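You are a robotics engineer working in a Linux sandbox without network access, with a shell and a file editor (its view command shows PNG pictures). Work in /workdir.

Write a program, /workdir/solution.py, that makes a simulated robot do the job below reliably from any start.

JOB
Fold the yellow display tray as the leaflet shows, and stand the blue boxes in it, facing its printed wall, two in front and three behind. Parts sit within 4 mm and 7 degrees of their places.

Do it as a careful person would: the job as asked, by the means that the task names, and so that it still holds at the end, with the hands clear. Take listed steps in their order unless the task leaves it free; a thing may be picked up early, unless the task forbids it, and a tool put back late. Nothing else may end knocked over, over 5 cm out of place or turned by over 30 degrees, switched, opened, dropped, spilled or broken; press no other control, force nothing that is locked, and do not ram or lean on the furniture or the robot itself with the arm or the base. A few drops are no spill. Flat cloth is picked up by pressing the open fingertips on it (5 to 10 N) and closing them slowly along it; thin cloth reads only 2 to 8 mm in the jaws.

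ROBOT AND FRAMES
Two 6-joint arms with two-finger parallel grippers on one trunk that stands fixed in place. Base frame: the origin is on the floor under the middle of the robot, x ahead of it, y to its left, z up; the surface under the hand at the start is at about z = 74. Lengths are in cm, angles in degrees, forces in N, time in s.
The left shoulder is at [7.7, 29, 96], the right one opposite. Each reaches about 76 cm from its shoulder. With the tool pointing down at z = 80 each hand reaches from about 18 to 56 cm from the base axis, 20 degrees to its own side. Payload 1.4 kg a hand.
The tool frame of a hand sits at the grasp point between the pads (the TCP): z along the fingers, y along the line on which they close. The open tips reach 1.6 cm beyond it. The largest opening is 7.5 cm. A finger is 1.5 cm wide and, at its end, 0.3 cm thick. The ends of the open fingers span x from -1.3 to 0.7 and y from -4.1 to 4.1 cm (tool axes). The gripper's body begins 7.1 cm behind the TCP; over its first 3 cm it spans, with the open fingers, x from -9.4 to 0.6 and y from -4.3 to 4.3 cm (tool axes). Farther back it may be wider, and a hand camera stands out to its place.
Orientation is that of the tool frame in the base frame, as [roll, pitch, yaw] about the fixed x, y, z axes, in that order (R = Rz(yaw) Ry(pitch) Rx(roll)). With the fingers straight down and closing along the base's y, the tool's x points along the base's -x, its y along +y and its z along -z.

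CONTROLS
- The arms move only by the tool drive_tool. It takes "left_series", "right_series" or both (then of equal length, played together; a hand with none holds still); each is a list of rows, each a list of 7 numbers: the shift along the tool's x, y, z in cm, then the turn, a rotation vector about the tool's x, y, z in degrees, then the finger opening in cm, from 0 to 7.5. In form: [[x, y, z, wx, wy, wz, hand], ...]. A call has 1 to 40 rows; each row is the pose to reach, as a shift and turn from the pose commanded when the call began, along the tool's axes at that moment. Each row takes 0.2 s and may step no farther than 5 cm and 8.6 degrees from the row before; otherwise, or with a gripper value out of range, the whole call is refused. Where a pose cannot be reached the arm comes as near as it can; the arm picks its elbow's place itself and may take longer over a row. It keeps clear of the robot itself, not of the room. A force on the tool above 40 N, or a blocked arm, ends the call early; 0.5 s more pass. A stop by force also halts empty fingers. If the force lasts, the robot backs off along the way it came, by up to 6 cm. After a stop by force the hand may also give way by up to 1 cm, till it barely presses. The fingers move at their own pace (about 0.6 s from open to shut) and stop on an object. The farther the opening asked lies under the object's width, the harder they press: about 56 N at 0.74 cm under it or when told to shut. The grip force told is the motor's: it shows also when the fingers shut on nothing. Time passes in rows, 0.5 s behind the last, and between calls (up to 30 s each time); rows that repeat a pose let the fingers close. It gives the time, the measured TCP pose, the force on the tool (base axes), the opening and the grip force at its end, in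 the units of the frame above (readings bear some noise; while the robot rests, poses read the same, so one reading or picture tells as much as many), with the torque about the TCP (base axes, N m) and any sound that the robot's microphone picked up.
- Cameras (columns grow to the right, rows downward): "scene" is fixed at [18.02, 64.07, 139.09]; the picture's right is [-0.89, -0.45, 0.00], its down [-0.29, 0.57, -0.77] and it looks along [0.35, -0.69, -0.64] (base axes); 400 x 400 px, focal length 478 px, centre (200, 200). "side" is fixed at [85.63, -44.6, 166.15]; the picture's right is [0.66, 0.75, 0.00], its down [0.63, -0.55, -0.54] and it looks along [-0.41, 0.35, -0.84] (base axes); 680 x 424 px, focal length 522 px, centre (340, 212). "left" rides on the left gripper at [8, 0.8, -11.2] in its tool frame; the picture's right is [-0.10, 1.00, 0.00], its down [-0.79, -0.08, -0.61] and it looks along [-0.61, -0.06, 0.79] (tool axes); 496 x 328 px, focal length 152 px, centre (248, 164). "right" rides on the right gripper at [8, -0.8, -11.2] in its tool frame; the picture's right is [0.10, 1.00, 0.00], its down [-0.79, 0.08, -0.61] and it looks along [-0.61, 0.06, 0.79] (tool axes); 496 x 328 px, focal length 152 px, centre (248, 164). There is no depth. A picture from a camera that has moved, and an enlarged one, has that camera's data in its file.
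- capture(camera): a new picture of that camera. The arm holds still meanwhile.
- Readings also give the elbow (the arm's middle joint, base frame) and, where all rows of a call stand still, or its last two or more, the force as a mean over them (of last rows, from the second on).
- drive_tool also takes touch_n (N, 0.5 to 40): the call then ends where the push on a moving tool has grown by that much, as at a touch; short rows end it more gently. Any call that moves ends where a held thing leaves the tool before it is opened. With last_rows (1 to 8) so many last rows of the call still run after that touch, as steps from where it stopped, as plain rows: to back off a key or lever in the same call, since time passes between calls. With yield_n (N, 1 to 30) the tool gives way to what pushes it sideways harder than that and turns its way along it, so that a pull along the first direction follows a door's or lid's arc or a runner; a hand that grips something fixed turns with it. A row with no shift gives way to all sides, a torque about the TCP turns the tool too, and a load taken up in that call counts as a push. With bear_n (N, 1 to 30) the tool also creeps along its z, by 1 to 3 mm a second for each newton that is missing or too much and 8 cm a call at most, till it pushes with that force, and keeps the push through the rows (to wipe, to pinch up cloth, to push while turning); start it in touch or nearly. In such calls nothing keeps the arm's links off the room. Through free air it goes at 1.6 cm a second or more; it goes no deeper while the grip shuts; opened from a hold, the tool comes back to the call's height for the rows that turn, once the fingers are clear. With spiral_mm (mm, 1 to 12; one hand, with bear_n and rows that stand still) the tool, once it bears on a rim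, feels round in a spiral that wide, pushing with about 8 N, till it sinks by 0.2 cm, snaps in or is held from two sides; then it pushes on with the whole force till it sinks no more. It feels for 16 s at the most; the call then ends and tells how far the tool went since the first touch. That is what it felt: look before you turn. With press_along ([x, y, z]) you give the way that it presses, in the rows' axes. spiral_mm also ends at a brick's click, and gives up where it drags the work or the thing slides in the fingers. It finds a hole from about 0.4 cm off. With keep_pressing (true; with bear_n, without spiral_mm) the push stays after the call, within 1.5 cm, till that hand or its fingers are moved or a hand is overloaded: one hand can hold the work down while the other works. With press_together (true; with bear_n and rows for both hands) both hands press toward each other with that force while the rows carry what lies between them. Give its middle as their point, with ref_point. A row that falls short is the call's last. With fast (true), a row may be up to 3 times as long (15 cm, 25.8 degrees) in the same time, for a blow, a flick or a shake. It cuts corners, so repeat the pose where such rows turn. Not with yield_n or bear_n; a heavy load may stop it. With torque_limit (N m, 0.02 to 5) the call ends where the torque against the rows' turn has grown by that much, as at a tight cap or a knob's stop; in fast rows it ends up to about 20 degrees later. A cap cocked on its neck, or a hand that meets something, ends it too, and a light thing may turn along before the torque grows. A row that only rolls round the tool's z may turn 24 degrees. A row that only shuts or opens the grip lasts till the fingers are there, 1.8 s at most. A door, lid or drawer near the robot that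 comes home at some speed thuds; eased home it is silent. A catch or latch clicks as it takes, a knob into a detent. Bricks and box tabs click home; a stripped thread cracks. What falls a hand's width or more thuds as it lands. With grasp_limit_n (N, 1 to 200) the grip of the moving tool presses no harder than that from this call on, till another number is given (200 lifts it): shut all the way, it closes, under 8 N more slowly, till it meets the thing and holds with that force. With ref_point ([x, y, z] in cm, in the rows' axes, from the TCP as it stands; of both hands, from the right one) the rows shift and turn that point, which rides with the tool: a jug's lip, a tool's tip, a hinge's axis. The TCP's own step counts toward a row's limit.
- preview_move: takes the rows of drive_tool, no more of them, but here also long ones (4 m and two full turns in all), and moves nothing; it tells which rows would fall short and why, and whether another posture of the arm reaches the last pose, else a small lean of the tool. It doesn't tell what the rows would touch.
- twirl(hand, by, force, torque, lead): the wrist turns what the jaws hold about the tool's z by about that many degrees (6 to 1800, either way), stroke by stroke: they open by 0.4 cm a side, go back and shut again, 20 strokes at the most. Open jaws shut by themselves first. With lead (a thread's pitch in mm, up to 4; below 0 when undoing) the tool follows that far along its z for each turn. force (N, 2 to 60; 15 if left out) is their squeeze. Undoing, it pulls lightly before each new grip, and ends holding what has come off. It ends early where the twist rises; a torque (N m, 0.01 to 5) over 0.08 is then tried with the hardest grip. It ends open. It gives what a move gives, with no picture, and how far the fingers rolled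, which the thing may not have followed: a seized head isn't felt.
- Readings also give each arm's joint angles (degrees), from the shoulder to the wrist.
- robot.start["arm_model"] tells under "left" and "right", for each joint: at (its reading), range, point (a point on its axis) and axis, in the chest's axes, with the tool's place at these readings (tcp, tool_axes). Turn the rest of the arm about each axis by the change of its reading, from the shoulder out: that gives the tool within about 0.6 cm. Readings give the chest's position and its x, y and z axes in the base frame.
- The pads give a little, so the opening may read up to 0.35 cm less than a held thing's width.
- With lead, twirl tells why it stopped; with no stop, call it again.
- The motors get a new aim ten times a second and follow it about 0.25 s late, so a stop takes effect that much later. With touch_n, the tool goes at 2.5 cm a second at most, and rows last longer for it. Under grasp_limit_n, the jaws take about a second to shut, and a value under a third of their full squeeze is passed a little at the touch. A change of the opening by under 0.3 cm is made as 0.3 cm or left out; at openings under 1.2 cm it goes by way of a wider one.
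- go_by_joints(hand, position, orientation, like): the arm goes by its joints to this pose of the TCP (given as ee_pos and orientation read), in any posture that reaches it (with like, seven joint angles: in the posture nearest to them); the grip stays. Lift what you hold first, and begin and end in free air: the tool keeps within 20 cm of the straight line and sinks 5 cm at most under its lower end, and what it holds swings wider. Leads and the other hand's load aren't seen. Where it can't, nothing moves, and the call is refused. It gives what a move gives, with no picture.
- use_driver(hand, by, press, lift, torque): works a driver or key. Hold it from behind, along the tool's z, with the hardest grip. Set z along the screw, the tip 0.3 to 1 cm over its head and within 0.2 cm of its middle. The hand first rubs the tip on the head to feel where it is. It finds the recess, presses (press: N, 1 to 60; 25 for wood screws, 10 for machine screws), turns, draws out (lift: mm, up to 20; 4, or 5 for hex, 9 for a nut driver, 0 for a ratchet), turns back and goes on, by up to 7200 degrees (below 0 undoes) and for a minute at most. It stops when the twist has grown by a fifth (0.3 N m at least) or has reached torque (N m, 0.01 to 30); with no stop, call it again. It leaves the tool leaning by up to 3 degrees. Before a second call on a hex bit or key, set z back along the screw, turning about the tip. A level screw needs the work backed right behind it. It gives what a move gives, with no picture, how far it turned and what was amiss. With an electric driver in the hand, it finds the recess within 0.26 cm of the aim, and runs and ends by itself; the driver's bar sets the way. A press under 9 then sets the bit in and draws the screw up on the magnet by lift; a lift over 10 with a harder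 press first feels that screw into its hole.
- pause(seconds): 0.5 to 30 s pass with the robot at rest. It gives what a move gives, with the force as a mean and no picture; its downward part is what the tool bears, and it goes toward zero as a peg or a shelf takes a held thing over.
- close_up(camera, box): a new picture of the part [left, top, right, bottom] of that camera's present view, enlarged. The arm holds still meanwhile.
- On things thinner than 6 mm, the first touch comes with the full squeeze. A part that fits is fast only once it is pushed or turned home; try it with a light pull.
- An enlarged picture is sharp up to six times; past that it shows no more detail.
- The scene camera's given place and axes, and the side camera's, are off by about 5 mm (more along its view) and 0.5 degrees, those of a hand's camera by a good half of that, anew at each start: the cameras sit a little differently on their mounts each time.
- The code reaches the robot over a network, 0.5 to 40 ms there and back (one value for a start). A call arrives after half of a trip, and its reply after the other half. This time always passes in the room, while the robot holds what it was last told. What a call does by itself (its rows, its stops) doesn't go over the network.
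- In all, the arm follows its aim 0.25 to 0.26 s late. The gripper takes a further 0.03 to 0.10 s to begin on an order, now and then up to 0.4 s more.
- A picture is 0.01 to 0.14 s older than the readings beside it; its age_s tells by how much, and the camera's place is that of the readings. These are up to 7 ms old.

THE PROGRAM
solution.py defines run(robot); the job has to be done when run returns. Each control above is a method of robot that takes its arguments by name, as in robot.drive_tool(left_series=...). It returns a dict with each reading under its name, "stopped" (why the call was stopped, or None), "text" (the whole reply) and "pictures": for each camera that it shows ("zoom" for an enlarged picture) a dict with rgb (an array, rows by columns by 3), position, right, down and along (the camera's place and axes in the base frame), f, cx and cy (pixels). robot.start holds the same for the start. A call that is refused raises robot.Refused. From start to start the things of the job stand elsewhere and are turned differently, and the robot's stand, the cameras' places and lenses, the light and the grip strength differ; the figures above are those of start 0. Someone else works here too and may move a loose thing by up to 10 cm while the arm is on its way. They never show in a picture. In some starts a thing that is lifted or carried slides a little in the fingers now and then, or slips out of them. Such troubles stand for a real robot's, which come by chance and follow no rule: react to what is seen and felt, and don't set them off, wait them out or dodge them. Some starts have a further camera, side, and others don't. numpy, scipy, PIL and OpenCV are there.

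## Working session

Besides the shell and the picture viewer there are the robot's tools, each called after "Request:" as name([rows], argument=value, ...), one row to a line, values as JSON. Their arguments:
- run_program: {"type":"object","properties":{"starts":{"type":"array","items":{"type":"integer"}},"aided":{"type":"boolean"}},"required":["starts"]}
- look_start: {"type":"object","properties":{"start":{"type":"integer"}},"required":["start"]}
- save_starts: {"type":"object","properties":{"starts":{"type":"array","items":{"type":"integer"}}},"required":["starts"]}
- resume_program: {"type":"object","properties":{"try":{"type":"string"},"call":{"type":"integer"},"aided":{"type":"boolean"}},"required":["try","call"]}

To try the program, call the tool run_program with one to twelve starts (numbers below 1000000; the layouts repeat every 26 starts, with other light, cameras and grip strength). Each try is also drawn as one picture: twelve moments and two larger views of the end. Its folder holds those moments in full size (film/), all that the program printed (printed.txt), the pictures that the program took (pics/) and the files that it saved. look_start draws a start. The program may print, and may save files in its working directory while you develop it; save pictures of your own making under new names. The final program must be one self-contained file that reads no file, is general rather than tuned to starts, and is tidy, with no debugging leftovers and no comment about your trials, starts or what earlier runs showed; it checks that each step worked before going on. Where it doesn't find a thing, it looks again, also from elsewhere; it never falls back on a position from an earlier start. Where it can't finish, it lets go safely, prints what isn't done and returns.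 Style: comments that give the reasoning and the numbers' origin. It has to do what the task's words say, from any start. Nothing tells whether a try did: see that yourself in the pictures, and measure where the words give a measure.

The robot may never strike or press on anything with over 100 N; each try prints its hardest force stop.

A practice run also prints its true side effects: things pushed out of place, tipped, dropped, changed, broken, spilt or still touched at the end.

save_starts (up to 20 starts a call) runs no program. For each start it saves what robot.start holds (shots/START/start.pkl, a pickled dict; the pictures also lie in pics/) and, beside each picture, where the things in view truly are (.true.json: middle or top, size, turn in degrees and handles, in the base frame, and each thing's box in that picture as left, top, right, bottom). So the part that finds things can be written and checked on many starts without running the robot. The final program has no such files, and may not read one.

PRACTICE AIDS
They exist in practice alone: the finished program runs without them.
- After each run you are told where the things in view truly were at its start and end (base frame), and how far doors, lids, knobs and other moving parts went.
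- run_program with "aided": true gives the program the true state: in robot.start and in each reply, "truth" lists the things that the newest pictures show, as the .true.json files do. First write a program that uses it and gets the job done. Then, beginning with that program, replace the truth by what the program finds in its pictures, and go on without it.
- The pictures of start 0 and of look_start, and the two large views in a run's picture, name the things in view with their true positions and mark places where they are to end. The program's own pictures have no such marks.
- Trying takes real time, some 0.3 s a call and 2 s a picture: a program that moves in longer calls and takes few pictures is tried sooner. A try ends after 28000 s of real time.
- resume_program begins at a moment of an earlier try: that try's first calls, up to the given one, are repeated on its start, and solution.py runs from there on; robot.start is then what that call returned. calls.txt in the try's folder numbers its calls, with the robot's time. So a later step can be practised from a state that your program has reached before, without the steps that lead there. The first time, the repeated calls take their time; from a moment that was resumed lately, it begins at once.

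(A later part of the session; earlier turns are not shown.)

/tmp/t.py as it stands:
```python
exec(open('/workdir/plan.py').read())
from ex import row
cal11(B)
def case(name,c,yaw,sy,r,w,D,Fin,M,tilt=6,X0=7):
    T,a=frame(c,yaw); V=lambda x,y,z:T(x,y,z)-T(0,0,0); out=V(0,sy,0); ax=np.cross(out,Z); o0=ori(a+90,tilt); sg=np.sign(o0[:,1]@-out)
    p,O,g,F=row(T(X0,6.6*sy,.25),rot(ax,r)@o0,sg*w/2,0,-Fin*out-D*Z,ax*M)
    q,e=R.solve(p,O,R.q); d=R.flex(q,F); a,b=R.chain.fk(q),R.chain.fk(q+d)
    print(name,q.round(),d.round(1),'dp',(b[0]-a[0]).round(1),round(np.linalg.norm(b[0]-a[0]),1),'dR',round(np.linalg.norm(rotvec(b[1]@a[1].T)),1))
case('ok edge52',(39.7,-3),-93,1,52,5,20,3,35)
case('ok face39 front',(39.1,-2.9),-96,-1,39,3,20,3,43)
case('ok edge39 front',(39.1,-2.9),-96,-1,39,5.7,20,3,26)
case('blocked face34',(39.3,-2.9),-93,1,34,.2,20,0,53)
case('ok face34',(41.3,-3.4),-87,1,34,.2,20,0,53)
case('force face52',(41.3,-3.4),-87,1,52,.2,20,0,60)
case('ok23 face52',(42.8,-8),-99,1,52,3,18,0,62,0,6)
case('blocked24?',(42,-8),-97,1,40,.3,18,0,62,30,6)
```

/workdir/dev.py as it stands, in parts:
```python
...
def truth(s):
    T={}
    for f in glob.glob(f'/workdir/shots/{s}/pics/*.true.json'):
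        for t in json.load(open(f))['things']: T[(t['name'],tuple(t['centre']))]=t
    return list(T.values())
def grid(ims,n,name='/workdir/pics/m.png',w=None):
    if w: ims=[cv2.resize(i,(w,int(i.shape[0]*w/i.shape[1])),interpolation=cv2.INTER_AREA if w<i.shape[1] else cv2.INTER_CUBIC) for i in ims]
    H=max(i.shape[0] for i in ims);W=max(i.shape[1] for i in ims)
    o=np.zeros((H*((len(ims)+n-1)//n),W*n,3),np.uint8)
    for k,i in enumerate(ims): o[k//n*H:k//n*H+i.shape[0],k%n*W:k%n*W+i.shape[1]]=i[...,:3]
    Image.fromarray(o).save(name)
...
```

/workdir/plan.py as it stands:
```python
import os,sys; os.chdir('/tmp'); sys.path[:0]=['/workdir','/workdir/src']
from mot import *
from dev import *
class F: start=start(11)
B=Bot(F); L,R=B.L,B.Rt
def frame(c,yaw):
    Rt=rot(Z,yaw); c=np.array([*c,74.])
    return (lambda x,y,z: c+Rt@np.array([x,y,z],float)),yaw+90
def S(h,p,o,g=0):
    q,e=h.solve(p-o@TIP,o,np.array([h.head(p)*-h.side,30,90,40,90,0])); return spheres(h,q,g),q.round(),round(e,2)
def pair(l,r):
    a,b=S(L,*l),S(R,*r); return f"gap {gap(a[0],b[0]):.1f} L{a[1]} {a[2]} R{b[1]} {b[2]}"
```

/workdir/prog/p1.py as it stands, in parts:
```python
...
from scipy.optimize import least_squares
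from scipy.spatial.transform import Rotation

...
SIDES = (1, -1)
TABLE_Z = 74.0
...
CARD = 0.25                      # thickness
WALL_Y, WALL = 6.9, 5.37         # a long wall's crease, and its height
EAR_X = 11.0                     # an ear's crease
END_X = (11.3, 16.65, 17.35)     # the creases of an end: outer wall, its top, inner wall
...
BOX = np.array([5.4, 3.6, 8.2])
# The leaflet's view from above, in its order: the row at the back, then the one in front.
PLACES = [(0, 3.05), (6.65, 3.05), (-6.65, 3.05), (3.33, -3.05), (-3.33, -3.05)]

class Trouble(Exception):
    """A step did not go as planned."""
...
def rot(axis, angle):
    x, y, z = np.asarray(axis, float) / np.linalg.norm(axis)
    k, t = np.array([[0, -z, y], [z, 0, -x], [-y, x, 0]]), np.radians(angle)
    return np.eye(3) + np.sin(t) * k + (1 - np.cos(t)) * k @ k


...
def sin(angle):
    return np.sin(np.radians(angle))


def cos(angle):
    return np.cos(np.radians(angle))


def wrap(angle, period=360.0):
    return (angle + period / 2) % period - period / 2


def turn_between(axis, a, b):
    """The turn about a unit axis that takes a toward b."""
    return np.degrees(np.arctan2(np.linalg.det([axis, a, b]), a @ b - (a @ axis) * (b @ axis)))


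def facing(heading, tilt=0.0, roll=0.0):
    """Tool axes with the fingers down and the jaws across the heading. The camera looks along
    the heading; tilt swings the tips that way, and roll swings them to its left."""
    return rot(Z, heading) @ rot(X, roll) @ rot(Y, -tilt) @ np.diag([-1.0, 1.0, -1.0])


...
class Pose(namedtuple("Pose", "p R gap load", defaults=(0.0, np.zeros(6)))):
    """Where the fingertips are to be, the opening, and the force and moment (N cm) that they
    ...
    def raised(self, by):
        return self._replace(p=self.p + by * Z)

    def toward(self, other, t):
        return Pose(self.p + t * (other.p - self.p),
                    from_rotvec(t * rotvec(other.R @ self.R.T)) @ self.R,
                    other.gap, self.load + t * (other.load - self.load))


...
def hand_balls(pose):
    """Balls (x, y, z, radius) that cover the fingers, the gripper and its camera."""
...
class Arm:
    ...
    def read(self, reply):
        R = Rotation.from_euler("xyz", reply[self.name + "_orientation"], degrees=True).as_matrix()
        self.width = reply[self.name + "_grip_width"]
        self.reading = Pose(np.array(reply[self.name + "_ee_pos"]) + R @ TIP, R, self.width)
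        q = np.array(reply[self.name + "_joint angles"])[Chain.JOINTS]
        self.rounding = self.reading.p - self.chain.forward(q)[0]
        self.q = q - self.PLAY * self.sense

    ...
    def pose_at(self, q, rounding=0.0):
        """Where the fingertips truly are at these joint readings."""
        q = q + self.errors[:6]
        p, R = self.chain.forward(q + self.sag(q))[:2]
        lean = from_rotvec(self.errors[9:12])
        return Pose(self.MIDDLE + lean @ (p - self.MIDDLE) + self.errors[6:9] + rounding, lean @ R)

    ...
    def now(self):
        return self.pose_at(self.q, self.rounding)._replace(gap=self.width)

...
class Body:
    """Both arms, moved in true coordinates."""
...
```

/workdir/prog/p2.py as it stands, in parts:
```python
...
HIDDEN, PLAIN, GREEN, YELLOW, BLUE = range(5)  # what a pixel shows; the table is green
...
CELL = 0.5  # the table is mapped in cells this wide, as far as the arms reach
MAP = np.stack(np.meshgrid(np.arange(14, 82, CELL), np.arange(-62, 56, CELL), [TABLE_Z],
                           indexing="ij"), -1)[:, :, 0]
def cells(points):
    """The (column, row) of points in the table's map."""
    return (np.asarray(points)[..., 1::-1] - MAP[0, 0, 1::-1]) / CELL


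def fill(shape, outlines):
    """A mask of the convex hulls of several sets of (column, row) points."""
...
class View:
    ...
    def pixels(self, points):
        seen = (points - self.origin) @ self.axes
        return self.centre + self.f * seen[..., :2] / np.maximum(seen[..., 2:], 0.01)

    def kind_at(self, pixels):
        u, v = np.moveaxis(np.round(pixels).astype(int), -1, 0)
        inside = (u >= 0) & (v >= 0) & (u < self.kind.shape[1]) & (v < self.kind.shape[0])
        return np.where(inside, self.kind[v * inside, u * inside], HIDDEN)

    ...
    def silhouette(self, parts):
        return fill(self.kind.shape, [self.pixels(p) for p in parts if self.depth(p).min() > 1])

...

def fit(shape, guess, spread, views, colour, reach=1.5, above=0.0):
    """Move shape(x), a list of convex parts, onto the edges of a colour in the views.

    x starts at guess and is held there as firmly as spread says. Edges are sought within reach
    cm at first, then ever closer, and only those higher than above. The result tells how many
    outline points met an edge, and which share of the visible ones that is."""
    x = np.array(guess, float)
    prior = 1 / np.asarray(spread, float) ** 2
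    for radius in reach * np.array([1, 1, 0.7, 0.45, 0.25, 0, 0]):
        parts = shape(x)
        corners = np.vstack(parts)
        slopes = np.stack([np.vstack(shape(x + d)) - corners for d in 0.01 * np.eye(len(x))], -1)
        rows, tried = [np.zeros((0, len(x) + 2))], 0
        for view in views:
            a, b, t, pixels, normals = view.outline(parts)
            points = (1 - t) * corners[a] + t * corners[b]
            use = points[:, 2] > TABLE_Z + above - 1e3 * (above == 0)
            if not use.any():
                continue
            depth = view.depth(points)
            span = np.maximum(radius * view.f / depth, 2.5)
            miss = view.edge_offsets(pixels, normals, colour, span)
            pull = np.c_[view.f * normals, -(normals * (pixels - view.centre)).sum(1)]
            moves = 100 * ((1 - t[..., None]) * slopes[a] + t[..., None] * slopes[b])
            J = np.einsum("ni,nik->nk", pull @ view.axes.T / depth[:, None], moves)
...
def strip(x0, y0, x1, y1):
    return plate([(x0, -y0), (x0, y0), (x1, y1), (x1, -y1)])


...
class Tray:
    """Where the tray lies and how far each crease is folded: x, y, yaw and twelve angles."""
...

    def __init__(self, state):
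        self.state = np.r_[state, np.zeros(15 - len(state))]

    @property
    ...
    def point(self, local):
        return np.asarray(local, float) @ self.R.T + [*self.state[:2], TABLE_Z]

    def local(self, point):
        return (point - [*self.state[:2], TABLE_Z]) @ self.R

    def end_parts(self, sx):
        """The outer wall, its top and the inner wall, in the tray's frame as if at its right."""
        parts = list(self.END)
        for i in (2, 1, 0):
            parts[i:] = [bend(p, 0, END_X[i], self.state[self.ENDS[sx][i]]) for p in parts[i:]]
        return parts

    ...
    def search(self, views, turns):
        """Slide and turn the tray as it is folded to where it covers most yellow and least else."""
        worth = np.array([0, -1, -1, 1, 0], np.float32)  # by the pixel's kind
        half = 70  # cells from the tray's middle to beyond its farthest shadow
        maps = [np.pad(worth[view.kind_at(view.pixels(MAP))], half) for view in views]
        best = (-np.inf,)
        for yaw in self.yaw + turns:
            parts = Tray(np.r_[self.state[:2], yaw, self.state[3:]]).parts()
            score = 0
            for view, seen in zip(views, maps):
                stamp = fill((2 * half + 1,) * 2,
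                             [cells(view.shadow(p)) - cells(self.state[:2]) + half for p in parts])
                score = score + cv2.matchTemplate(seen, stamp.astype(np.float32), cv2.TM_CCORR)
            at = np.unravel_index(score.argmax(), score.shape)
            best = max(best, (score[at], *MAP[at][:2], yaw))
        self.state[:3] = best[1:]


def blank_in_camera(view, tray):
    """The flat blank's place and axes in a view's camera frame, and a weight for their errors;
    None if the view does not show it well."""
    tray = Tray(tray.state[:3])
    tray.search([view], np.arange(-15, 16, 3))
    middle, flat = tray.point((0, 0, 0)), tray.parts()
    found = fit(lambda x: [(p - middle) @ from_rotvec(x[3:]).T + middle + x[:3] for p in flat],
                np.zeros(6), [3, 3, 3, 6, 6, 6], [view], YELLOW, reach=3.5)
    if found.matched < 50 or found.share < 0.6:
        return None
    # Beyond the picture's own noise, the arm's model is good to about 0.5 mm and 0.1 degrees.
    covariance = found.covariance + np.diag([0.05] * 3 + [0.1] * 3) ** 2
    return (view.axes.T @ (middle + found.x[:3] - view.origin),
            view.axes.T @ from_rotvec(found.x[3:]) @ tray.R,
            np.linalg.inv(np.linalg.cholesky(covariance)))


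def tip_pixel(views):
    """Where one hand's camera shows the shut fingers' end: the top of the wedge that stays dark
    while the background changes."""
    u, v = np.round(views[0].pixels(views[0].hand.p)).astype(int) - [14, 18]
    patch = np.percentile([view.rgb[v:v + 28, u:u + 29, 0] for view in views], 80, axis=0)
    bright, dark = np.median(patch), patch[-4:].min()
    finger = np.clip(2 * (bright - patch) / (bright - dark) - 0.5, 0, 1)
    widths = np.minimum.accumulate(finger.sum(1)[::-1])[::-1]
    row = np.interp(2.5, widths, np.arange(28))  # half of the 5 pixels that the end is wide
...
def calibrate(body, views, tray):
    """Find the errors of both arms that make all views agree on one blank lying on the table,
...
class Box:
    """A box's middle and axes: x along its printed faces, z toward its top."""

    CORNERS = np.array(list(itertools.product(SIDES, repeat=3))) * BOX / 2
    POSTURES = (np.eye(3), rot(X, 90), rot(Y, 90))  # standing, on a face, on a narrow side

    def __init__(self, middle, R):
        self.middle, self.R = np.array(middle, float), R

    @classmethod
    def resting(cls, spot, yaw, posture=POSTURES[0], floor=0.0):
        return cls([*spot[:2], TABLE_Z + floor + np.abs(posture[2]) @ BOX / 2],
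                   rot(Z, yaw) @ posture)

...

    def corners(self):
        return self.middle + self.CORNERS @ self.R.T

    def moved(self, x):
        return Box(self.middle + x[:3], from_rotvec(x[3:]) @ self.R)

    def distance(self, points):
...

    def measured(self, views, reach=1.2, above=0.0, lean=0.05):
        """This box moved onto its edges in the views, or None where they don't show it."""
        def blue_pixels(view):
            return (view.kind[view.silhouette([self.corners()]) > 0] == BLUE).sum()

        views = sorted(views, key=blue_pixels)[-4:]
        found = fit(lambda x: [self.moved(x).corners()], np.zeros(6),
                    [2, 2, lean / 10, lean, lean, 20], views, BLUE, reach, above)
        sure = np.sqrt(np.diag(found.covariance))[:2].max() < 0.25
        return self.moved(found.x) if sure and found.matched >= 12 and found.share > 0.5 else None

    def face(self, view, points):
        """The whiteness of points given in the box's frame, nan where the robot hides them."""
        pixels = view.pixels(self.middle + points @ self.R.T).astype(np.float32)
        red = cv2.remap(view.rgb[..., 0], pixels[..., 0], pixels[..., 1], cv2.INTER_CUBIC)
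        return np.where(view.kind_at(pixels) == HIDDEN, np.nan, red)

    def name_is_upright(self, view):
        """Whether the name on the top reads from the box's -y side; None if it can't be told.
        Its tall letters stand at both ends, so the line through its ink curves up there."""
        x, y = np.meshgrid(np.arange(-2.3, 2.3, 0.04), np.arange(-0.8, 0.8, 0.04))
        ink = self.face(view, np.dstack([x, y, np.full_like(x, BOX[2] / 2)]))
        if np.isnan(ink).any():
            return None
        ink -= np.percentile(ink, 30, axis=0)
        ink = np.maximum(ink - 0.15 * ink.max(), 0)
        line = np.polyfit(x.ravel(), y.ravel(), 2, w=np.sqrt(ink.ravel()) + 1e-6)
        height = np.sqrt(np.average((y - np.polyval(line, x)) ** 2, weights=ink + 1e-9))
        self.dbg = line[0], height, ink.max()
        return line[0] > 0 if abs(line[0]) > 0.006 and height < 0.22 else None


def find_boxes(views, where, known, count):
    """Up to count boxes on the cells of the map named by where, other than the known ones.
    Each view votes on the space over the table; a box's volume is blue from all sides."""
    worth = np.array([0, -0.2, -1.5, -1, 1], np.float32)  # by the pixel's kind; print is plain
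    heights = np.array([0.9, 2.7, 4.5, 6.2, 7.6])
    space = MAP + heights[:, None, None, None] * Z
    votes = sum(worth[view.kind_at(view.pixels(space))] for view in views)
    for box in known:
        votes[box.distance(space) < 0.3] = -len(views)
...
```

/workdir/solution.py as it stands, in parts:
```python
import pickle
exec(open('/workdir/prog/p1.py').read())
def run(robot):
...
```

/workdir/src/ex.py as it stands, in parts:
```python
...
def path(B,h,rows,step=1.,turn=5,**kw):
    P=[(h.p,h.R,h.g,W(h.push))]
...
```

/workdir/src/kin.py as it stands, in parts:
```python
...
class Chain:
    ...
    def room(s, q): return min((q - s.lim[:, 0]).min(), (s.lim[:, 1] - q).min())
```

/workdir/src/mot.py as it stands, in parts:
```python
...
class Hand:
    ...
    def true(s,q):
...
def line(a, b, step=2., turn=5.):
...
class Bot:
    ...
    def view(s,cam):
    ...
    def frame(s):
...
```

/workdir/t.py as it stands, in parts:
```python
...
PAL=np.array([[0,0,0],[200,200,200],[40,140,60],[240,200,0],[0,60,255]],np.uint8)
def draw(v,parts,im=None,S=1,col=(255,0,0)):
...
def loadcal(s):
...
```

View /workdir/pics/m.png

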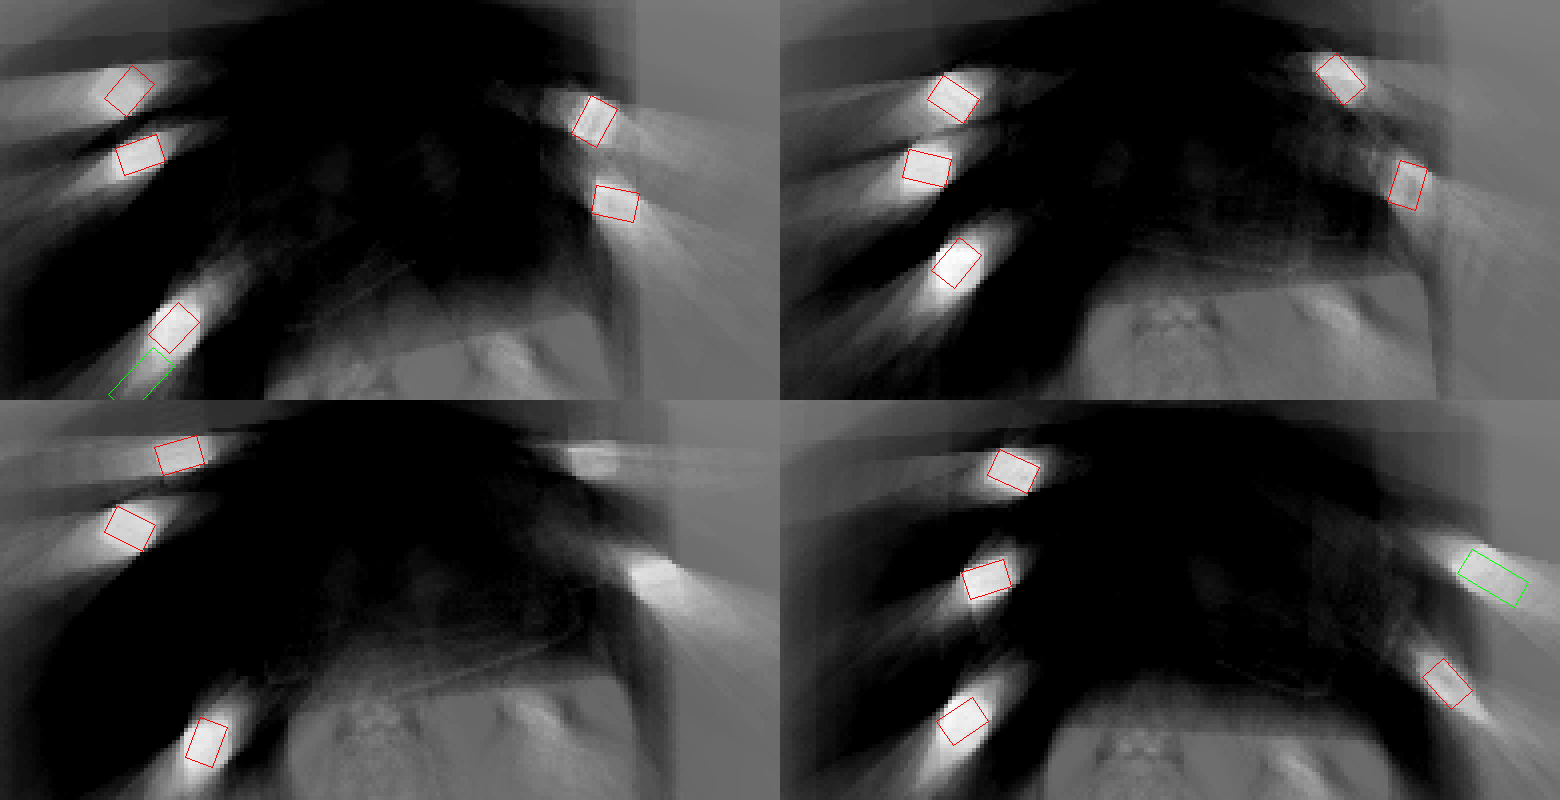

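```bash
cd /workdir; python3 - <<'E'
s=open('prog/p2.py').read()
a=s.index("    def measured("); b=s.index("    def face(")
s=s[:a]+'''    def best_views(self, views):
        def blue_pixels(view):
            return (view.kind[view.silhouette([self.corners()]) > 0] == BLUE).sum()
        return sorted(views, key=blue_pixels)[-4:]

    def measured(self, views, reach=1.5, above=None, lean=0.05):
        """This box moved onto its edges in the views, with the share of its outline that met
        one. It stays level on what it rests on, unless lean (degrees) frees it."""
        found = fit(lambda x: [self.moved(x).corners()], np.zeros(6),
                    [2, 2, lean / 10, lean, lean, 20], views, BLUE, reach, above)
        box = self.moved(found.x)
        sure = np.sqrt(np.diag(found.covariance))[:2].max() < 0.3 and found.matched >= 12
        box.share = found.share if sure else 0.0
        return box

'''+s[b:]
s=s.replace("self.middle, self.R = np.array(middle, float), R","self.middle, self.R, self.share = np.array(middle, float), R, 0.0")
s=s.replace("reach=1.5, above=0.0):","reach=1.5, above=None):").replace("use = points[:, 2] > TABLE_Z + above - 1e3 * (above == 0)","use = points[:, 2] > (-np.inf if above is None else TABLE_Z + above)")
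a=s.index("def find_boxes(")
s=s[:a]+'''def box_near(spot, views):
    """The box that best fits the edges about a spot, in any turn; standing if that fits well."""
    views = Box.resting(spot, 0).best_views(views)
    best = None
    for posture in Box.POSTURES:
        fits = [Box.resting(spot, yaw, posture).measured(views, 2.0) for yaw in range(-180, 0, 30)]
        box = max(fits, key=lambda box: box.share)
        if best is None or box.share > best.share + 0.1:
            best = box
        if best.share > 0.8:
            break
    return best


def find_boxes(views, where, known, count):
    """Up to count boxes on the cells of the map named by where, other than the known ones.
    Each view votes on the space over the table: a box's volume is blue from all sides."""
    worth = np.array([0, -0.2, -1.5, -1, 1], np.float32)  # by the pixel's kind; print is plain
    space = MAP + np.array([0.9, 2.7, 4.5, 6.2, 7.6])[:, None, None, None] * Z
    votes = sum(worth[view.kind_at(view.pixels(space))] for view in views)
    found, where = [], where.copy()
    for _ in range(count + 4):
        for box in known + found:
            votes[box.distance(space) < 0.6] = -len(views)
        tall, low = (cv2.blur(layer.mean(0), (7, 7)) for layer in (votes, votes[:2]))
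        score = np.maximum(tall, 0.7 * low) * where
        if len(found) == count or score.max() < 0.25:
            break
        spot = MAP[np.unravel_index(score.argmax(), score.shape)]
        where &= np.linalg.norm(MAP - spot, axis=-1) > 3
        box = box_near(spot, views)
        if box.share > 0.55 and all(other.distance(box.middle) > 1.5 for other in known + found):
            found.append(box)
    return found


'''
open('prog/p2.py','w').write(s)
E
cat > t2.py <<'E'
from t import *
ims=[]
for s in (0,1,2,4,7,9):
    B,H,T=loadcal(s); tr=[t for t in truth(s) if t['name']=='yellow display tray'][0]
    e=[np.array(t['centre']) for n in('right inner','left inner') for t in truth(s) if n in t['name']]
    TT=Tray([*tr['centre'][:2],turn_between(Z,X,e[0]-e[1]) if len(e)==2 else tr['yaw']]); t1=time.time()
    bs=find_boxes(H,np.ones(MAP.shape[:2],bool),[],7); o=[]
    for b in bs:
        p=TT.point(T.local(b.middle)); t=min([t for t in truth(s) if 'box' in t['name']],key=lambda t:np.linalg.norm(p-t['centre'])); dy=b.yaw-T.yaw+TT.yaw-t['yaw']
        o.append(np.r_[np.linalg.norm(p-t['centre']),wrap(dy,180),b.share])
        if b.share<.8:
            for v in b.best_views(H)[-2:]:
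                im=draw(v,[b.corners()],S=2); k=cv2.resize(PAL[v.kind],None,fx=2,fy=2,interpolation=0); c=v.pixels(b.middle)*2; ims+=[cv2.getRectSubPix(i,(240,240),(float(c[0]),float(c[1]))) for i in(im,k)]
    print(s,round(time.time()-t1,1),*o)
grid(ims[:24],8,w=200)
E
python3 t2.py
```

```text
0 2.8 [0.17 1.3  0.97] [0.3  2.12 0.93] [ 0.15 -1.65  0.79] [ 0.15 -2.54  0.78] [ 0.37 -1.27  0.99]
1 2.1 [ 0.09 -0.38  0.98] [ 0.11 -1.73  0.91] [0.03 0.27 0.93] [ 0.11 -0.42  0.64] [0.01 0.06 0.87]
2 2.4 [0.23 0.78 0.91] [0.27 1.38 0.93] [0.23 0.57 0.91] [ 0.31 -1.69  0.84] [ 0.23 -0.16  0.82] [ 5.45 16.78  0.67]
4 3.0 [ 0.19 -0.61  0.99] [ 0.24 -1.59  0.91] [0.1  1.2  0.78] [  1.31 -89.13   0.7 ] [0.15 0.36 0.76]
7 2.4 [ 0.13 -0.79  0.94] [0.06 1.09 0.94] [ 0.04 -1.03  0.94] [0.12 1.44 0.83] [ 0.07 -1.17  0.67]
9 2.8 [0.16 2.31 0.95] [0.14 1.47 0.94] [0.02 0.8  0.72] [ 0.01 -1.76  0.81] [ 0.1  -2.05  0.8 ] [ 5.68 47.5   0.56]
```

View /workdir/pics/m.png

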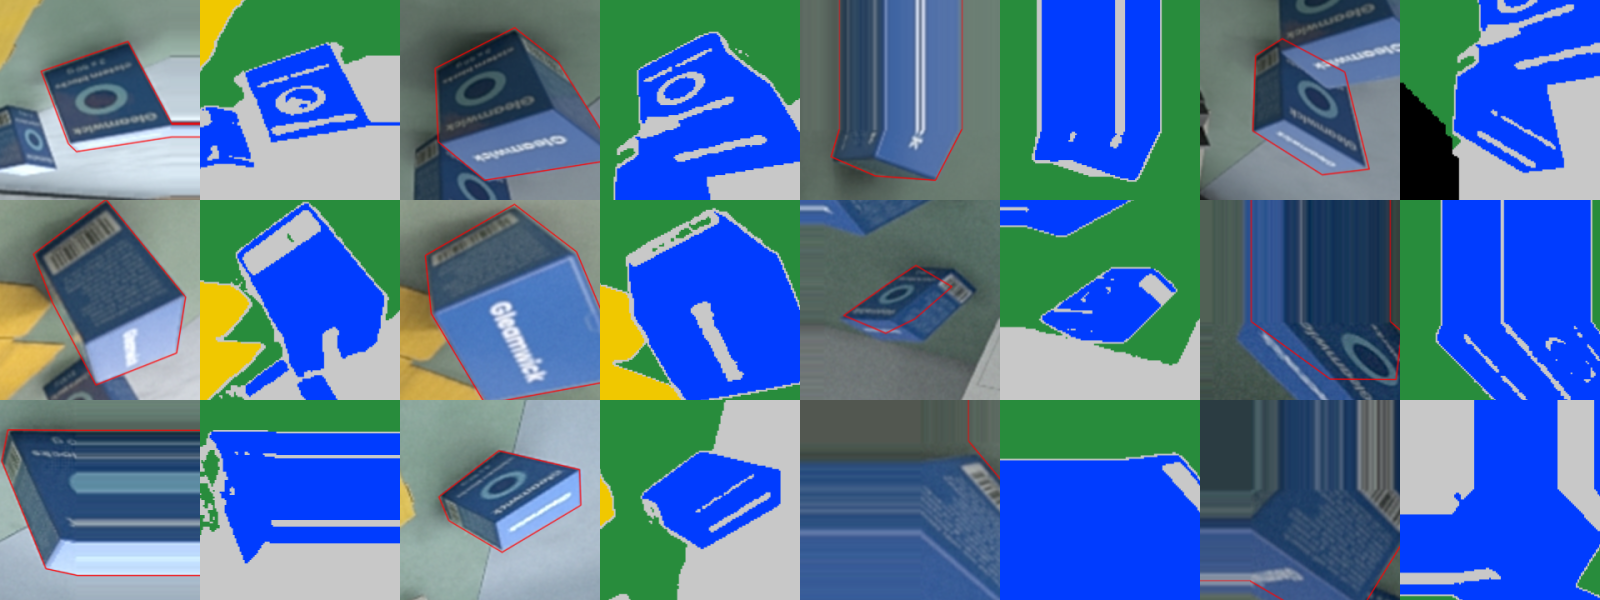

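```bash
cd /workdir; python3 - <<'E'
s=open('prog/p2.py').read()
a=s.index("    def best_views("); b=s.index("    def measured(")
s=s[:a]+'''    def blue_share(self, view):
        """How much of the box's volume shows blue in a view, and how much shows at all."""
        kinds = view.kind_at(view.pixels(self.middle + self.INSIDE @ self.R.T))
        return (kinds == BLUE).mean(), (kinds != HIDDEN).mean()

    def best_views(self, views):
        """The four nearest views that show most of it."""
        return sorted(views, key=lambda view: np.prod(self.blue_share(view)) ** 2
                      / np.linalg.norm(view.origin - self.middle))[-4:]

'''+s[b:]
s=s.replace("    POSTURES = (","    INSIDE = np.array(list(itertools.product((-0.8, -0.3, 0.3, 0.8), repeat=3))) * BOX / 2\n    POSTURES = (")
a=s.index("    votes = sum(worth[view.kind_at"); b=s.index("        tall, low")
s=s[:a]+'''    pixels = [view.pixels(space) for view in views]
    found, where = [], where.copy()
    for _ in range(count + 4):
        taken = [box.corners(0.4) for box in known + found]
        votes = sum(worth[view.kind_at(at, view.kind * (1 - view.silhouette(taken)))]
                    for view, at in zip(views, pixels))
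'''+s[b:]
s=s.replace('''    def corners(self):
        return self.middle + self.CORNERS @ self.R.T''','''    def corners(self, margin=0.0):
        return self.middle + (self.CORNERS * (BOX / 2 + margin)) @ self.R.T''').replace("repeat=3))) * BOX / 2\n    INSIDE","repeat=3)))\n    INSIDE")
s=s.replace('''    def kind_at(self, pixels):
        u, v = np.moveaxis(np.round(pixels).astype(int), -1, 0)
        inside = (u >= 0) & (v >= 0) & (u < self.kind.shape[1]) & (v < self.kind.shape[0])
        return np.where(inside, self.kind[v * inside, u * inside], HIDDEN)''','''    def kind_at(self, pixels, kind=None):
        kind = self.kind if kind is None else kind
        u, v = np.moveaxis(np.round(pixels).astype(int), -1, 0)
        inside = (u >= 0) & (v >= 0) & (u < kind.shape[1]) & (v < kind.shape[0])
        return np.where(inside, kind[v * inside, u * inside], HIDDEN)''')
s=s.replace("        self.dbg = line[0], height, ink.max()\n","").replace("abs(line[0]) > 0.006 and height < 0.22","0.003 < abs(line[0]) < 0.02 and height < 0.18")
s=s.replace('''        self.state[:3] = best[1:]
''','''        self.state[:3] = best[1:]

    def follow(self, views, options=()):
        """Update the state from views; returns whether they show the tray well. options lists
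        the creases that were just worked, each as (places in the state, likely angles)."""
        def cover(state):
            parts = Tray(state).parts()
            return sum(self.WORTH[view.kind[view.silhouette(parts) > 0]].sum() for view in views)

        elsewhere = Tray(self.state)
        elsewhere.search(views, np.arange(-44, 45, 4))
        elsewhere.search(views, np.arange(-4, 5, 2))  # its shadow changes with its place
        spread = np.r_[2, 2, 6, np.where(self.locked, 0.1, 1.0)[3:]]
        fits = []
        for state in (self.state.copy(), elsewhere.state):
            for places, choices in options:
                trials = np.tile(state, (len(choices), 1))
                trials[:, places] = choices
                # The first choice is the expected one; another must win by 60 pixels.
                state = trials[np.argmax([cover(t) - 60 * (i > 0) for i, t in enumerate(trials)])]
                spread[places] = 8
            fits.append(fit(lambda x: Tray(x).parts(), state, spread, views, YELLOW))
        found = fits[1] if fits[1].matched > 1.1 * fits[0].matched else fits[0]
        if found.matched < 40 or found.share < 0.55:
            return False
        self.state = found.x
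        return True
''')
s=s.replace('''        worth = np.array([0, -1, -1, 1, 0], np.float32)  # by the pixel's kind
''','').replace("np.pad(worth[view","np.pad(self.WORTH[view")
s=s.replace('''    def __init__(self, state):
        self.state = np.r_[state, np.zeros(15 - len(state))]
''','''    WORTH = np.array([0, -1, -1, 1, 0], np.float32)  # of covering a pixel, by its kind

    def __init__(self, state):
        self.state = np.r_[state, np.zeros(15 - len(state))]
        self.locked = np.zeros(15, bool)
''')
s=s.replace('''    def end_parts(''','''    def pose(self, sx, local):
        """A pose given for the right hand in the tray's frame, for the hand on side sx."""
        turn = self.R * [sx, 1, 1]
        return Pose(self.point(local.p * [sx, 1, 1]), turn @ local.R * [1, sx, 1], local.gap,
                    np.r_[turn @ local.load[:3], sx * turn @ local.load[3:]])

    def end_parts(''')
s=s.replace("        self.middle, self.R, self.share = np.array(middle, float), R, 0.0","        self.middle, self.R = np.array(middle, float), R\n        self.share = 0.0    # of its outline that met an edge when it was measured\n        self.read = False   # whether its print has told which way round it is")
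open('prog/p2.py','w').write(s)
s=open('prog/p1.py').read()
s=s.replace("PLACES = [(0, 3.05), (6.65, 3.05),","PLACES = [(6.65, 3.05), (0, 3.05),")
open('prog/p1.py','w').write(s)
E
cat > prog/p3.py <<'E'
# ---------------------------------------------------------------- the bench

# Where the tray is folded: near enough for the wrists to roll over both long walls, far enough
# for the hand cameras to stay off the robot's stand.
HOME = np.array([38.5, -1.5, -94.0])
# What the hands sweep below a box's height while they fold, in the tray's frame.
ELBOW_ROOM = [strip(-24, 15.5, 24, 15.5), strip(-36, 7.5, 36, 7.5) + 4 * Y]
OVER_BOXES = TABLE_Z + 11.5  # fingertips this high pass over everything on the table

# Views for the right hand, mirrored for the left: x, distance from the middle, z, heading,
# tilt, roll. They move every joint widely, and the first three cover that side of the table.
LOOKS = [(36, 28, 92, 20, 0, 0), (49, 29, 91, 0, 15, 0), (47, 16, 88, 85, 5, -10),
         (44, 8, 86, 90, 10, -30), (40, 10, 93, 15, 10, 0), (37, 6, 86, 0, 32, 0),
         (40, 2, 86, -40, 10, 10), (39, 10, 86, 0, 5, 30), (40, 16, 86, 0, 8, -15)]


def cloud(parts):
    """Points all over some convex parts: along the lines between each two of their corners."""
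    return np.vstack([np.linspace(part[a], part[b], 12).reshape(-1, 3) for part in parts
                      for a, b in [np.triu_indices(len(part), 1)]])


def distance_map(mask):
    """Each cell's distance from the nearest cell of a mask on the table's map."""
    return CELL * cv2.distanceTransform((mask == 0).astype(np.uint8), cv2.DIST_L2, 5)


def footprint(parts):
    return fill(MAP.shape, [cells(part) for part in parts]) > 0


class Bench:
    """What is known of the table, the tray and the boxes, and the looks that keep it true."""

    def __init__(self, robot):
        self.body = Body(robot)
        self.arms = self.body.arms
        self.tray = Tray([*MAP.mean((0, 1))[:2], -90])
        self.boxes = []
        self.open = np.zeros(MAP.shape[:2], bool)  # where bare table or the flat blank was seen

    def rise(self, *arms):
        """Take the push off, then go straight up. A loaded arm is a bent spring: let go of what
        it leans on, it would strike the table."""
        self.body.move({arm: [arm.now._replace(gap=arm.aim.gap)] for arm in arms})
        for arm in arms:
            up = arm.aim.raised(max(0, OVER_BOXES - arm.aim.p[2]))
            inward = (arm.chain.points[0] - up.p) * [1, 1, 0]
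            ways = [up._replace(p=up.p + share * inward) for share in (0, 0.05, 0.1, -0.05, 0.2)]
            way = next((pose for pose in ways if arm.reaches(pose, room=0.5)), up)
            if up.p[2] > arm.aim.p[2] + 0.5:
                self.body.move({arm: [way]}, step=2.0)

    def park(self, *arms):
        goals = {arm: Pose(np.array([30.0, -38 * arm.sx, 92]), facing(0)) for arm in arms}
        goals = {arm: goal for arm, goal in goals.items() if np.linalg.norm(arm.aim.p - goal.p) > 2}
        low = [arm for arm in goals if arm.aim.p[2] < OVER_BOXES - 0.5]
        if low:
            self.rise(*low)
        if goals:
            self.body.travel(goals)

    def reach_over(self, arm, pose):
        """Go to a pose in free air, with the other arm out of the way."""
        self.park(self.arms[-arm.sx])
        if arm.aim.p[2] < min(OVER_BOXES, pose.p[2]) - 1.5:
            self.rise(arm)
        self.body.travel({arm: pose})

    def tour(self, looks):
        views = []
        for sx, arm in self.arms.items():
            for x, out, z, heading, tilt, roll in looks:
                pose = Pose(np.array([x, -sx * out, z], float), facing(sx * heading, tilt, sx * roll))
                if arm.reaches(pose):
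                    self.reach_over(arm, pose)
                    views.append(self.body.look(arm))
        return views

    def survey(self):
        """Calibrate the arms on the blank, map the table and find the boxes."""
        self.park(*self.arms.values())
        for _ in range(3):  # the views disagree if the blank is moved meanwhile
            views = self.tour(LOOKS)
            self.tray = Tray([*MAP.mean((0, 1))[:2], -90])
            self.tray.search(views[1::3], np.arange(-90, 90, 5))
            if calibrate(self.body, views, self.tray):
                break
            for arm in self.arms.values():
                arm.errors = np.zeros(18)
        else:
            raise Trouble("the flat blank was not found")
        for arm in self.arms.values():
            arm.aim = arm.pose_at(arm.aim_q)
        self.open = sum(np.isin(view.kind_at(view.pixels(MAP)), GREEN) for view in views) >= 2
        self.open |= footprint(self.tray.parts())
        self.open = cv2.morphologyEx(self.open.astype(np.uint8), cv2.MORPH_CLOSE,
                                     np.ones((25, 25), np.uint8)) > 0  # fills in behind boxes
        self.count_boxes(views)

    def count_boxes(self, views=None):
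        """Find all five boxes; those that are still where they were keep what is known of them."""
        for looks in (LOOKS[:3], LOOKS[3:], LOOKS):
            views = views or self.tour(looks)
            self.see_tray(views[2::3])
            kept = []
            for box in self.boxes:
                blue, seen = np.sum([box.blue_share(view) for view in box.best_views(views)], 0)
                if blue > 0.7 * seen > 0:
                    kept.append(box)
            self.boxes = kept + find_boxes(views, self.open, kept, len(PLACES) - len(kept))
            if len(self.boxes) == len(PLACES):
                return
            views = None
        raise Trouble(f"only {len(self.boxes)} boxes were found")

    def see_tray(self, views, options=()):
        """Follow the tray in these views, or else look for it from elsewhere."""
        if not (self.tray.follow(views, options) or self.tray.follow(self.tour(LOOKS[2:5:2]), options)):
            raise Trouble("the tray was lost from sight")

    def floor_under(self, point):
        return CARD if (np.abs(self.tray.local(point)[:2]) < [END_X[0], WALL_Y]).all() else 0.0

    def place(self, index):
        return Box.resting(self.tray.point((*PLACES[index], 0)), self.tray.yaw, floor=CARD)


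# ---------------------------------------------------------------- moving boxes

class Grasp(namedtuple("Grasp", "arm p R width")):
    """A hand's pose in a box's frame, and the box's width between the jaws."""

    def on(self, box, gap=0.0):
        return Pose(box.middle + box.R @ self.p, box.R @ self.R, gap)

    def holding(self, hand):
        R = hand.R @ self.R.T
        return Box(hand.p - R @ self.p, R)


class Porter:
    """Plans and makes the moves of boxes."""

    GRIP = 10.0   # N: holds the 110 g many times over and spares the carton
    WEIGHT = 1.1  # N

    def __init__(self, bench):
        self.bench, self.body = bench, bench.body

    def obstacles(self, box):
        others = [other.corners() for other in self.bench.boxes if other is not box]
        points = cloud(self.bench.tray.parts() + others)
        return points[points[:, 2] > TABLE_Z + 0.6]

    def opening(self, grasp, box):
        """In the tray the rows stand 2.5 cm apart, which leaves the fingers little room."""
        return min(7.5, grasp.width + (1.1 if self.bench.floor_under(box.middle) else 2.2))

    @staticmethod
    def has_room(arm, pose, obstacles):
        balls = hand_balls(pose)
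        return ((balls[:, 2] - balls[:, 3]).min() > TABLE_Z + 0.2
                and balls[:, 0].min() > 21  # nearer than this, the robot stops for its own stand
                and arm.reaches(pose)
                and (cdist(balls[:, :3], obstacles).min(1) - balls[:, 3]).min() > 0.1)

    def grasps(self, box, obstacles):
        """The ways to take a box 1.8 cm under its top, the most upright first. Leaning the
        fingers about the jaws' line gains reach, and lets a fallen box be stood up."""
        found = []
        for tilt in (0, 15, 30, 42, 52) if box.standing else (60, 70, 90, 45, 30, 105, 120, 15, 135):
            for turn, arm in itertools.product((0, 180, 90, 270), self.bench.arms.values()):
                R = facing(turn, tilt)
                grasp = Grasp(arm, (BOX[2] / 2 - 1.8) * Z + R[:, 2], R, BOX[0 if turn % 180 else 1])
                pose = grasp.on(box, self.opening(grasp, box))
                if self.has_room(arm, pose, obstacles) and arm.reaches(self.over(pose)):
                    found.append(grasp)
        return found

    @staticmethod
    def over(pose):
        return pose.raised(max(4, OVER_BOXES - pose.p[2]))

    def route(self, grasp, box, goal, obstacles):
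        """The hand's poses from over a box to over its goal, as low as the way allows, or None."""
        arm, start, end = grasp.arm, grasp.on(box), grasp.on(goal)
        if not (self.has_room(arm, grasp.on(goal, self.opening(grasp, goal)), obstacles)
                and arm.reaches(self.over(end))):
            return None

        def heading(pose):  # counted from the arm's own direction, as the last joint's stops are
            radial = turn_between(Z, X, pose.p - arm.chain.points[0])
            return radial + wrap(turn_between(Z, Y, pose.R[:, 1]) - radial)

        turn = heading(end) - heading(start)
        unturned = end._replace(R=rot(Z, -turn) @ end.R)
        level = [start.toward(unturned, t) for t in np.linspace(0, 1, 13)]
        level = [pose._replace(R=rot(Z, turn * i / 12) @ pose.R, load=np.r_[self.WEIGHT * Z, 0, 0, 0])
                 for i, pose in enumerate(level)]
        for lift in (1.5 if box.standing else 3.5, 7.0, 9.7):  # over the blank, a wall, a box
            way = [pose.raised(lift) for pose in level]
            if all(grasp.holding(pose).distance(obstacles).min() > 0.9
                   and self.has_room(arm, pose, obstacles) for pose in way):
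                return way
        return None

    def plan(self, box, goals):
        """The first of the goals that the box can be carried to, with the grasp for it."""
        obstacles = self.obstacles(box)
        grasps = self.grasps(box, obstacles)
        for goal in goals if grasps else ():
            for grasp in grasps:
                fits = grasp.width == BOX[1] or not self.bench.floor_under(goal.middle)
                if fits and self.route(grasp, box, goal, obstacles):
                    return grasp, goal
        return None

    def spots(self, box, keep_out):
        """Free spots on the table, the nearest first, and those last that would hinder folding."""
        bench = self.bench
        others = footprint([other.corners() for other in bench.boxes if other is not box])
        edge = distance_map(~bench.open)
        free = ((edge > 4.5) & (np.roll(edge, -10, 0) > 4.5)  # the hand overhangs toward the leaflet
                & (distance_map(others) > 6)
                & (distance_map(keep_out | footprint(bench.tray.parts())) > 4.2))
        hinders = distance_map(footprint([Tray(HOME).point(part) for part in ELBOW_ROOM])) < 3.5
        cost = np.linalg.norm(MAP - box.middle, axis=-1) + 40 * hinders * (not bench.tray.locked[3])
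        spots, cost = MAP[::3, ::3][free[::3, ::3]], cost[::3, ::3][free[::3, ::3]]
        return spots[np.argsort(cost)]

    def waiting_places(self, box, keep_out):
        """Places from which one hand can later take the box straight into the tray."""
        obstacles = self.obstacles(box)
        for spot in self.spots(box, keep_out)[:250]:
            arm = self.bench.arms[1 if spot[1] < HOME[1] else -1]
            radial = turn_between(Z, X, spot - arm.chain.points[0])
            for heading in radial + arm.sx * np.array([0, 30, -30, 60, -60, 90]):
                hands = (Pose(spot + 5.5 * Z, facing(heading, tilt), 6) for tilt in (0, 15, 30))
                if any(self.has_room(arm, hand, obstacles) and arm.reaches(hand.raised(10.5), room=8)
                       for hand in hands):
                    yield Box.resting(spot, heading + 90 + 90 * arm.sx)

    def lying_places(self, box, keep_out):
        """Places near an arm, with the top pointing away, from which a fallen box can be stood up."""
        up = np.eye(3)[np.abs(box.R[2, :2]).argmax()]
        up *= np.sign(box.R[2] @ up)
        for spot, arm in itertools.product(self.spots(box, keep_out), self.bench.arms.values()):
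            out = (spot - arm.chain.points[0]) * [1, 1, 0]
            if 27 < np.linalg.norm(out) < 39 and np.linalg.norm(spot - box.middle) > 4:
                yield Box.resting(spot, turn_between(Z, X, out), np.array([Z, np.cross(up, Z), up]))

    def measure(self, box, view):
        """Update a box from a near view; returns whether it is there."""
        inside = self.bench.floor_under(box.middle)
        # The tray's walls hide what is lower than they are.
        seen = box.measured([view], 1.2, WALL + 0.5 if inside and box.standing else None)
        if seen.share < 0.55:
            return False
        box.middle, box.R = seen.middle, seen.R
        upright = box.name_is_upright(view) if box.standing and not box.read else None
        if upright is not None:
            box.read, box.R = True, box.R @ rot(Z, 0 if upright else 180)
        return True

    def approach(self, box, goals):
        """Hover over a box until a look from there confirms the plan for it."""
        for _ in range(5):
            plan = self.plan(box, goals())
            if not plan:
                return None
            arm = plan[0].arm
            hover = self.over(plan[0].on(box, 7.5))
            self.bench.reach_over(arm, hover)
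            before = Box(box.middle, box.R)
            if not self.measure(box, self.body.look(arm)):
                raise Trouble("a box is not where it was")
            if np.abs(box.corners() - before.corners()).max() < 1.0:
                return plan
        raise Trouble("a box could not be measured")

    def lower(self, arm, pose):
        """Go down to a pose, taking out on the last centimetre what the arm is off sideways."""
        self.body.move({arm: [pose.raised(0.9)]}, step=1.0)
        off = arm.aim.p - arm.now.p
        if off[2] < -0.7 or np.linalg.norm(off[:2]) > 0.9:
            raise Trouble("something is in the hand's way")
        self.body.move({arm: [pose._replace(p=pose.p + off * [0.8, 0.8, 0])]}, step=0.4)

    def carry(self, box, goals):
        """Take a box to the first of goals() that can be reached; returns whether there was one."""
        plan = self.approach(box, goals)
        if not plan:
            return False
        (grasp, goal), body, obstacles = plan, self.body, self.obstacles(box)
        arm, way = grasp.arm, self.route(grasp, box, goal, obstacles)
        if not way:
            return False
        pose = grasp.on(box, self.opening(grasp, box))
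        body.move({arm: [pose.raised(4)] * 2}, step=2.0)
        self.lower(arm, pose)
        body.move({arm: [arm.aim._replace(gap=0.0)] * 6}, grip=self.GRIP)
        self.check_hold(grasp)
        body.move({arm: way[:1]}, step=1.5)
        body.move({arm: way[1:] + way[-1:]}, step=2.5, turn=8.0)
        self.check_hold(grasp)
        view = body.look(arm)
        if self.bench.floor_under(goal.middle):
            if not self.bench.tray.follow([view]):
                raise Trouble("the tray is not where it was")
            goal = next(iter(goals()))
        grasp = self.as_held(grasp, view)
        pose = grasp.on(goal)._replace(load=way[-1].load)
        body.move({arm: [pose.raised(way[-1].p[2] - plan[0].on(goal).p[2])]})
        self.lower(arm, pose.raised(-0.1))
        self.check_hold(grasp)
        self.release(arm, self.opening(grasp, goal))
        box.middle, box.R = goal.middle, goal.R
        view = body.look(arm)
        if self.bench.floor_under(goal.middle):
            self.bench.see_tray([view])
        if not self.measure(box, view):
            raise Trouble("a box did not stay where it was put")
        return True

    @staticmethod
    def check_hold(grasp):
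        if not -0.6 < grasp.arm.width - grasp.width < 0.5:
            raise Trouble("a box is not in the jaws")

    @staticmethod
    def as_held(grasp, view):
        """The grasp as the hand's camera shows it: a box may slide and turn between the pads."""
        hand, box = view.hand, grasp.holding(view.hand)

        def slid(x):
            turn = rot(hand.R[:, 1], x[2])
            return Box(hand.p + turn @ (box.middle - hand.p) + hand.R @ [x[0], 0, x[1]], turn @ box.R)

        found = fit(lambda x: [slid(x).corners()], np.zeros(3), [0.3, 0.2, 3], [view], BLUE)
        seen = slid(found.x)
        if found.share < 0.6 or np.abs(seen.corners() - box.corners()).max() < 0.3:
            return grasp
        return grasp._replace(p=seen.R.T @ (hand.p - seen.middle), R=seen.R.T @ hand.R)

    def release(self, arm, opening):
        pose = Pose(arm.aim.p, arm.aim.R, opening)
        self.body.move({arm: [pose._replace(gap=0.0)] + [pose] * 3 + [pose.raised(3.5)]
                        + [self.over(pose)._replace(gap=7.5)] * 3})

    def set_aside(self, box, keep_out):
        if not (self.carry(box, lambda: self.waiting_places(box, keep_out))
                or not box.standing and self.carry(box, lambda: self.lying_places(box, keep_out))):
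            raise Trouble("a box cannot be moved from where it is")

    def clear(self, keep_out):
        """Set aside every box that stands on these cells of the map."""
        for _ in range(2 * len(PLACES)):
            boxes = [box for box in self.bench.boxes if (footprint([box.corners()]) & keep_out).any()]
            if not boxes:
                return
            self.set_aside(max(boxes, key=lambda box: (bool(self.grasps(box, self.obstacles(box))),
                                                       box.middle[0])), keep_out)
        raise Trouble("boxes remain in the way")


E
cat > prog/p4.py <<'E'
# ---------------------------------------------------------------- folding

def finger_at(point, R, side, gap, force=(0, 0, 0), moment=(0, 0, 0), width=None, edge=0.0):
    """The pose that puts one finger's end at a point and loads it there: the finger that lies
    toward side. width is the jaws' true opening where card holds them apart."""
    width = gap if width is None else width
    lever = np.sign(R[:, 1] @ side) * width / 2 * R[:, 1] + edge * R[:, 0]
    return Pose(point - lever, R, gap, np.r_[force, np.cross(lever, force) + moment])


class Folder:
    """The folding moves, all written for the right hand in the tray's frame and mirrored.

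    A crease springs back to about 0.6 * (its largest angle - 15), so whatever has to stand by
    itself is folded to 150 degrees or more first."""

    ACROSS = facing(90, 6)   # jaws along the tray; the slight tilt sets the pads' corners down
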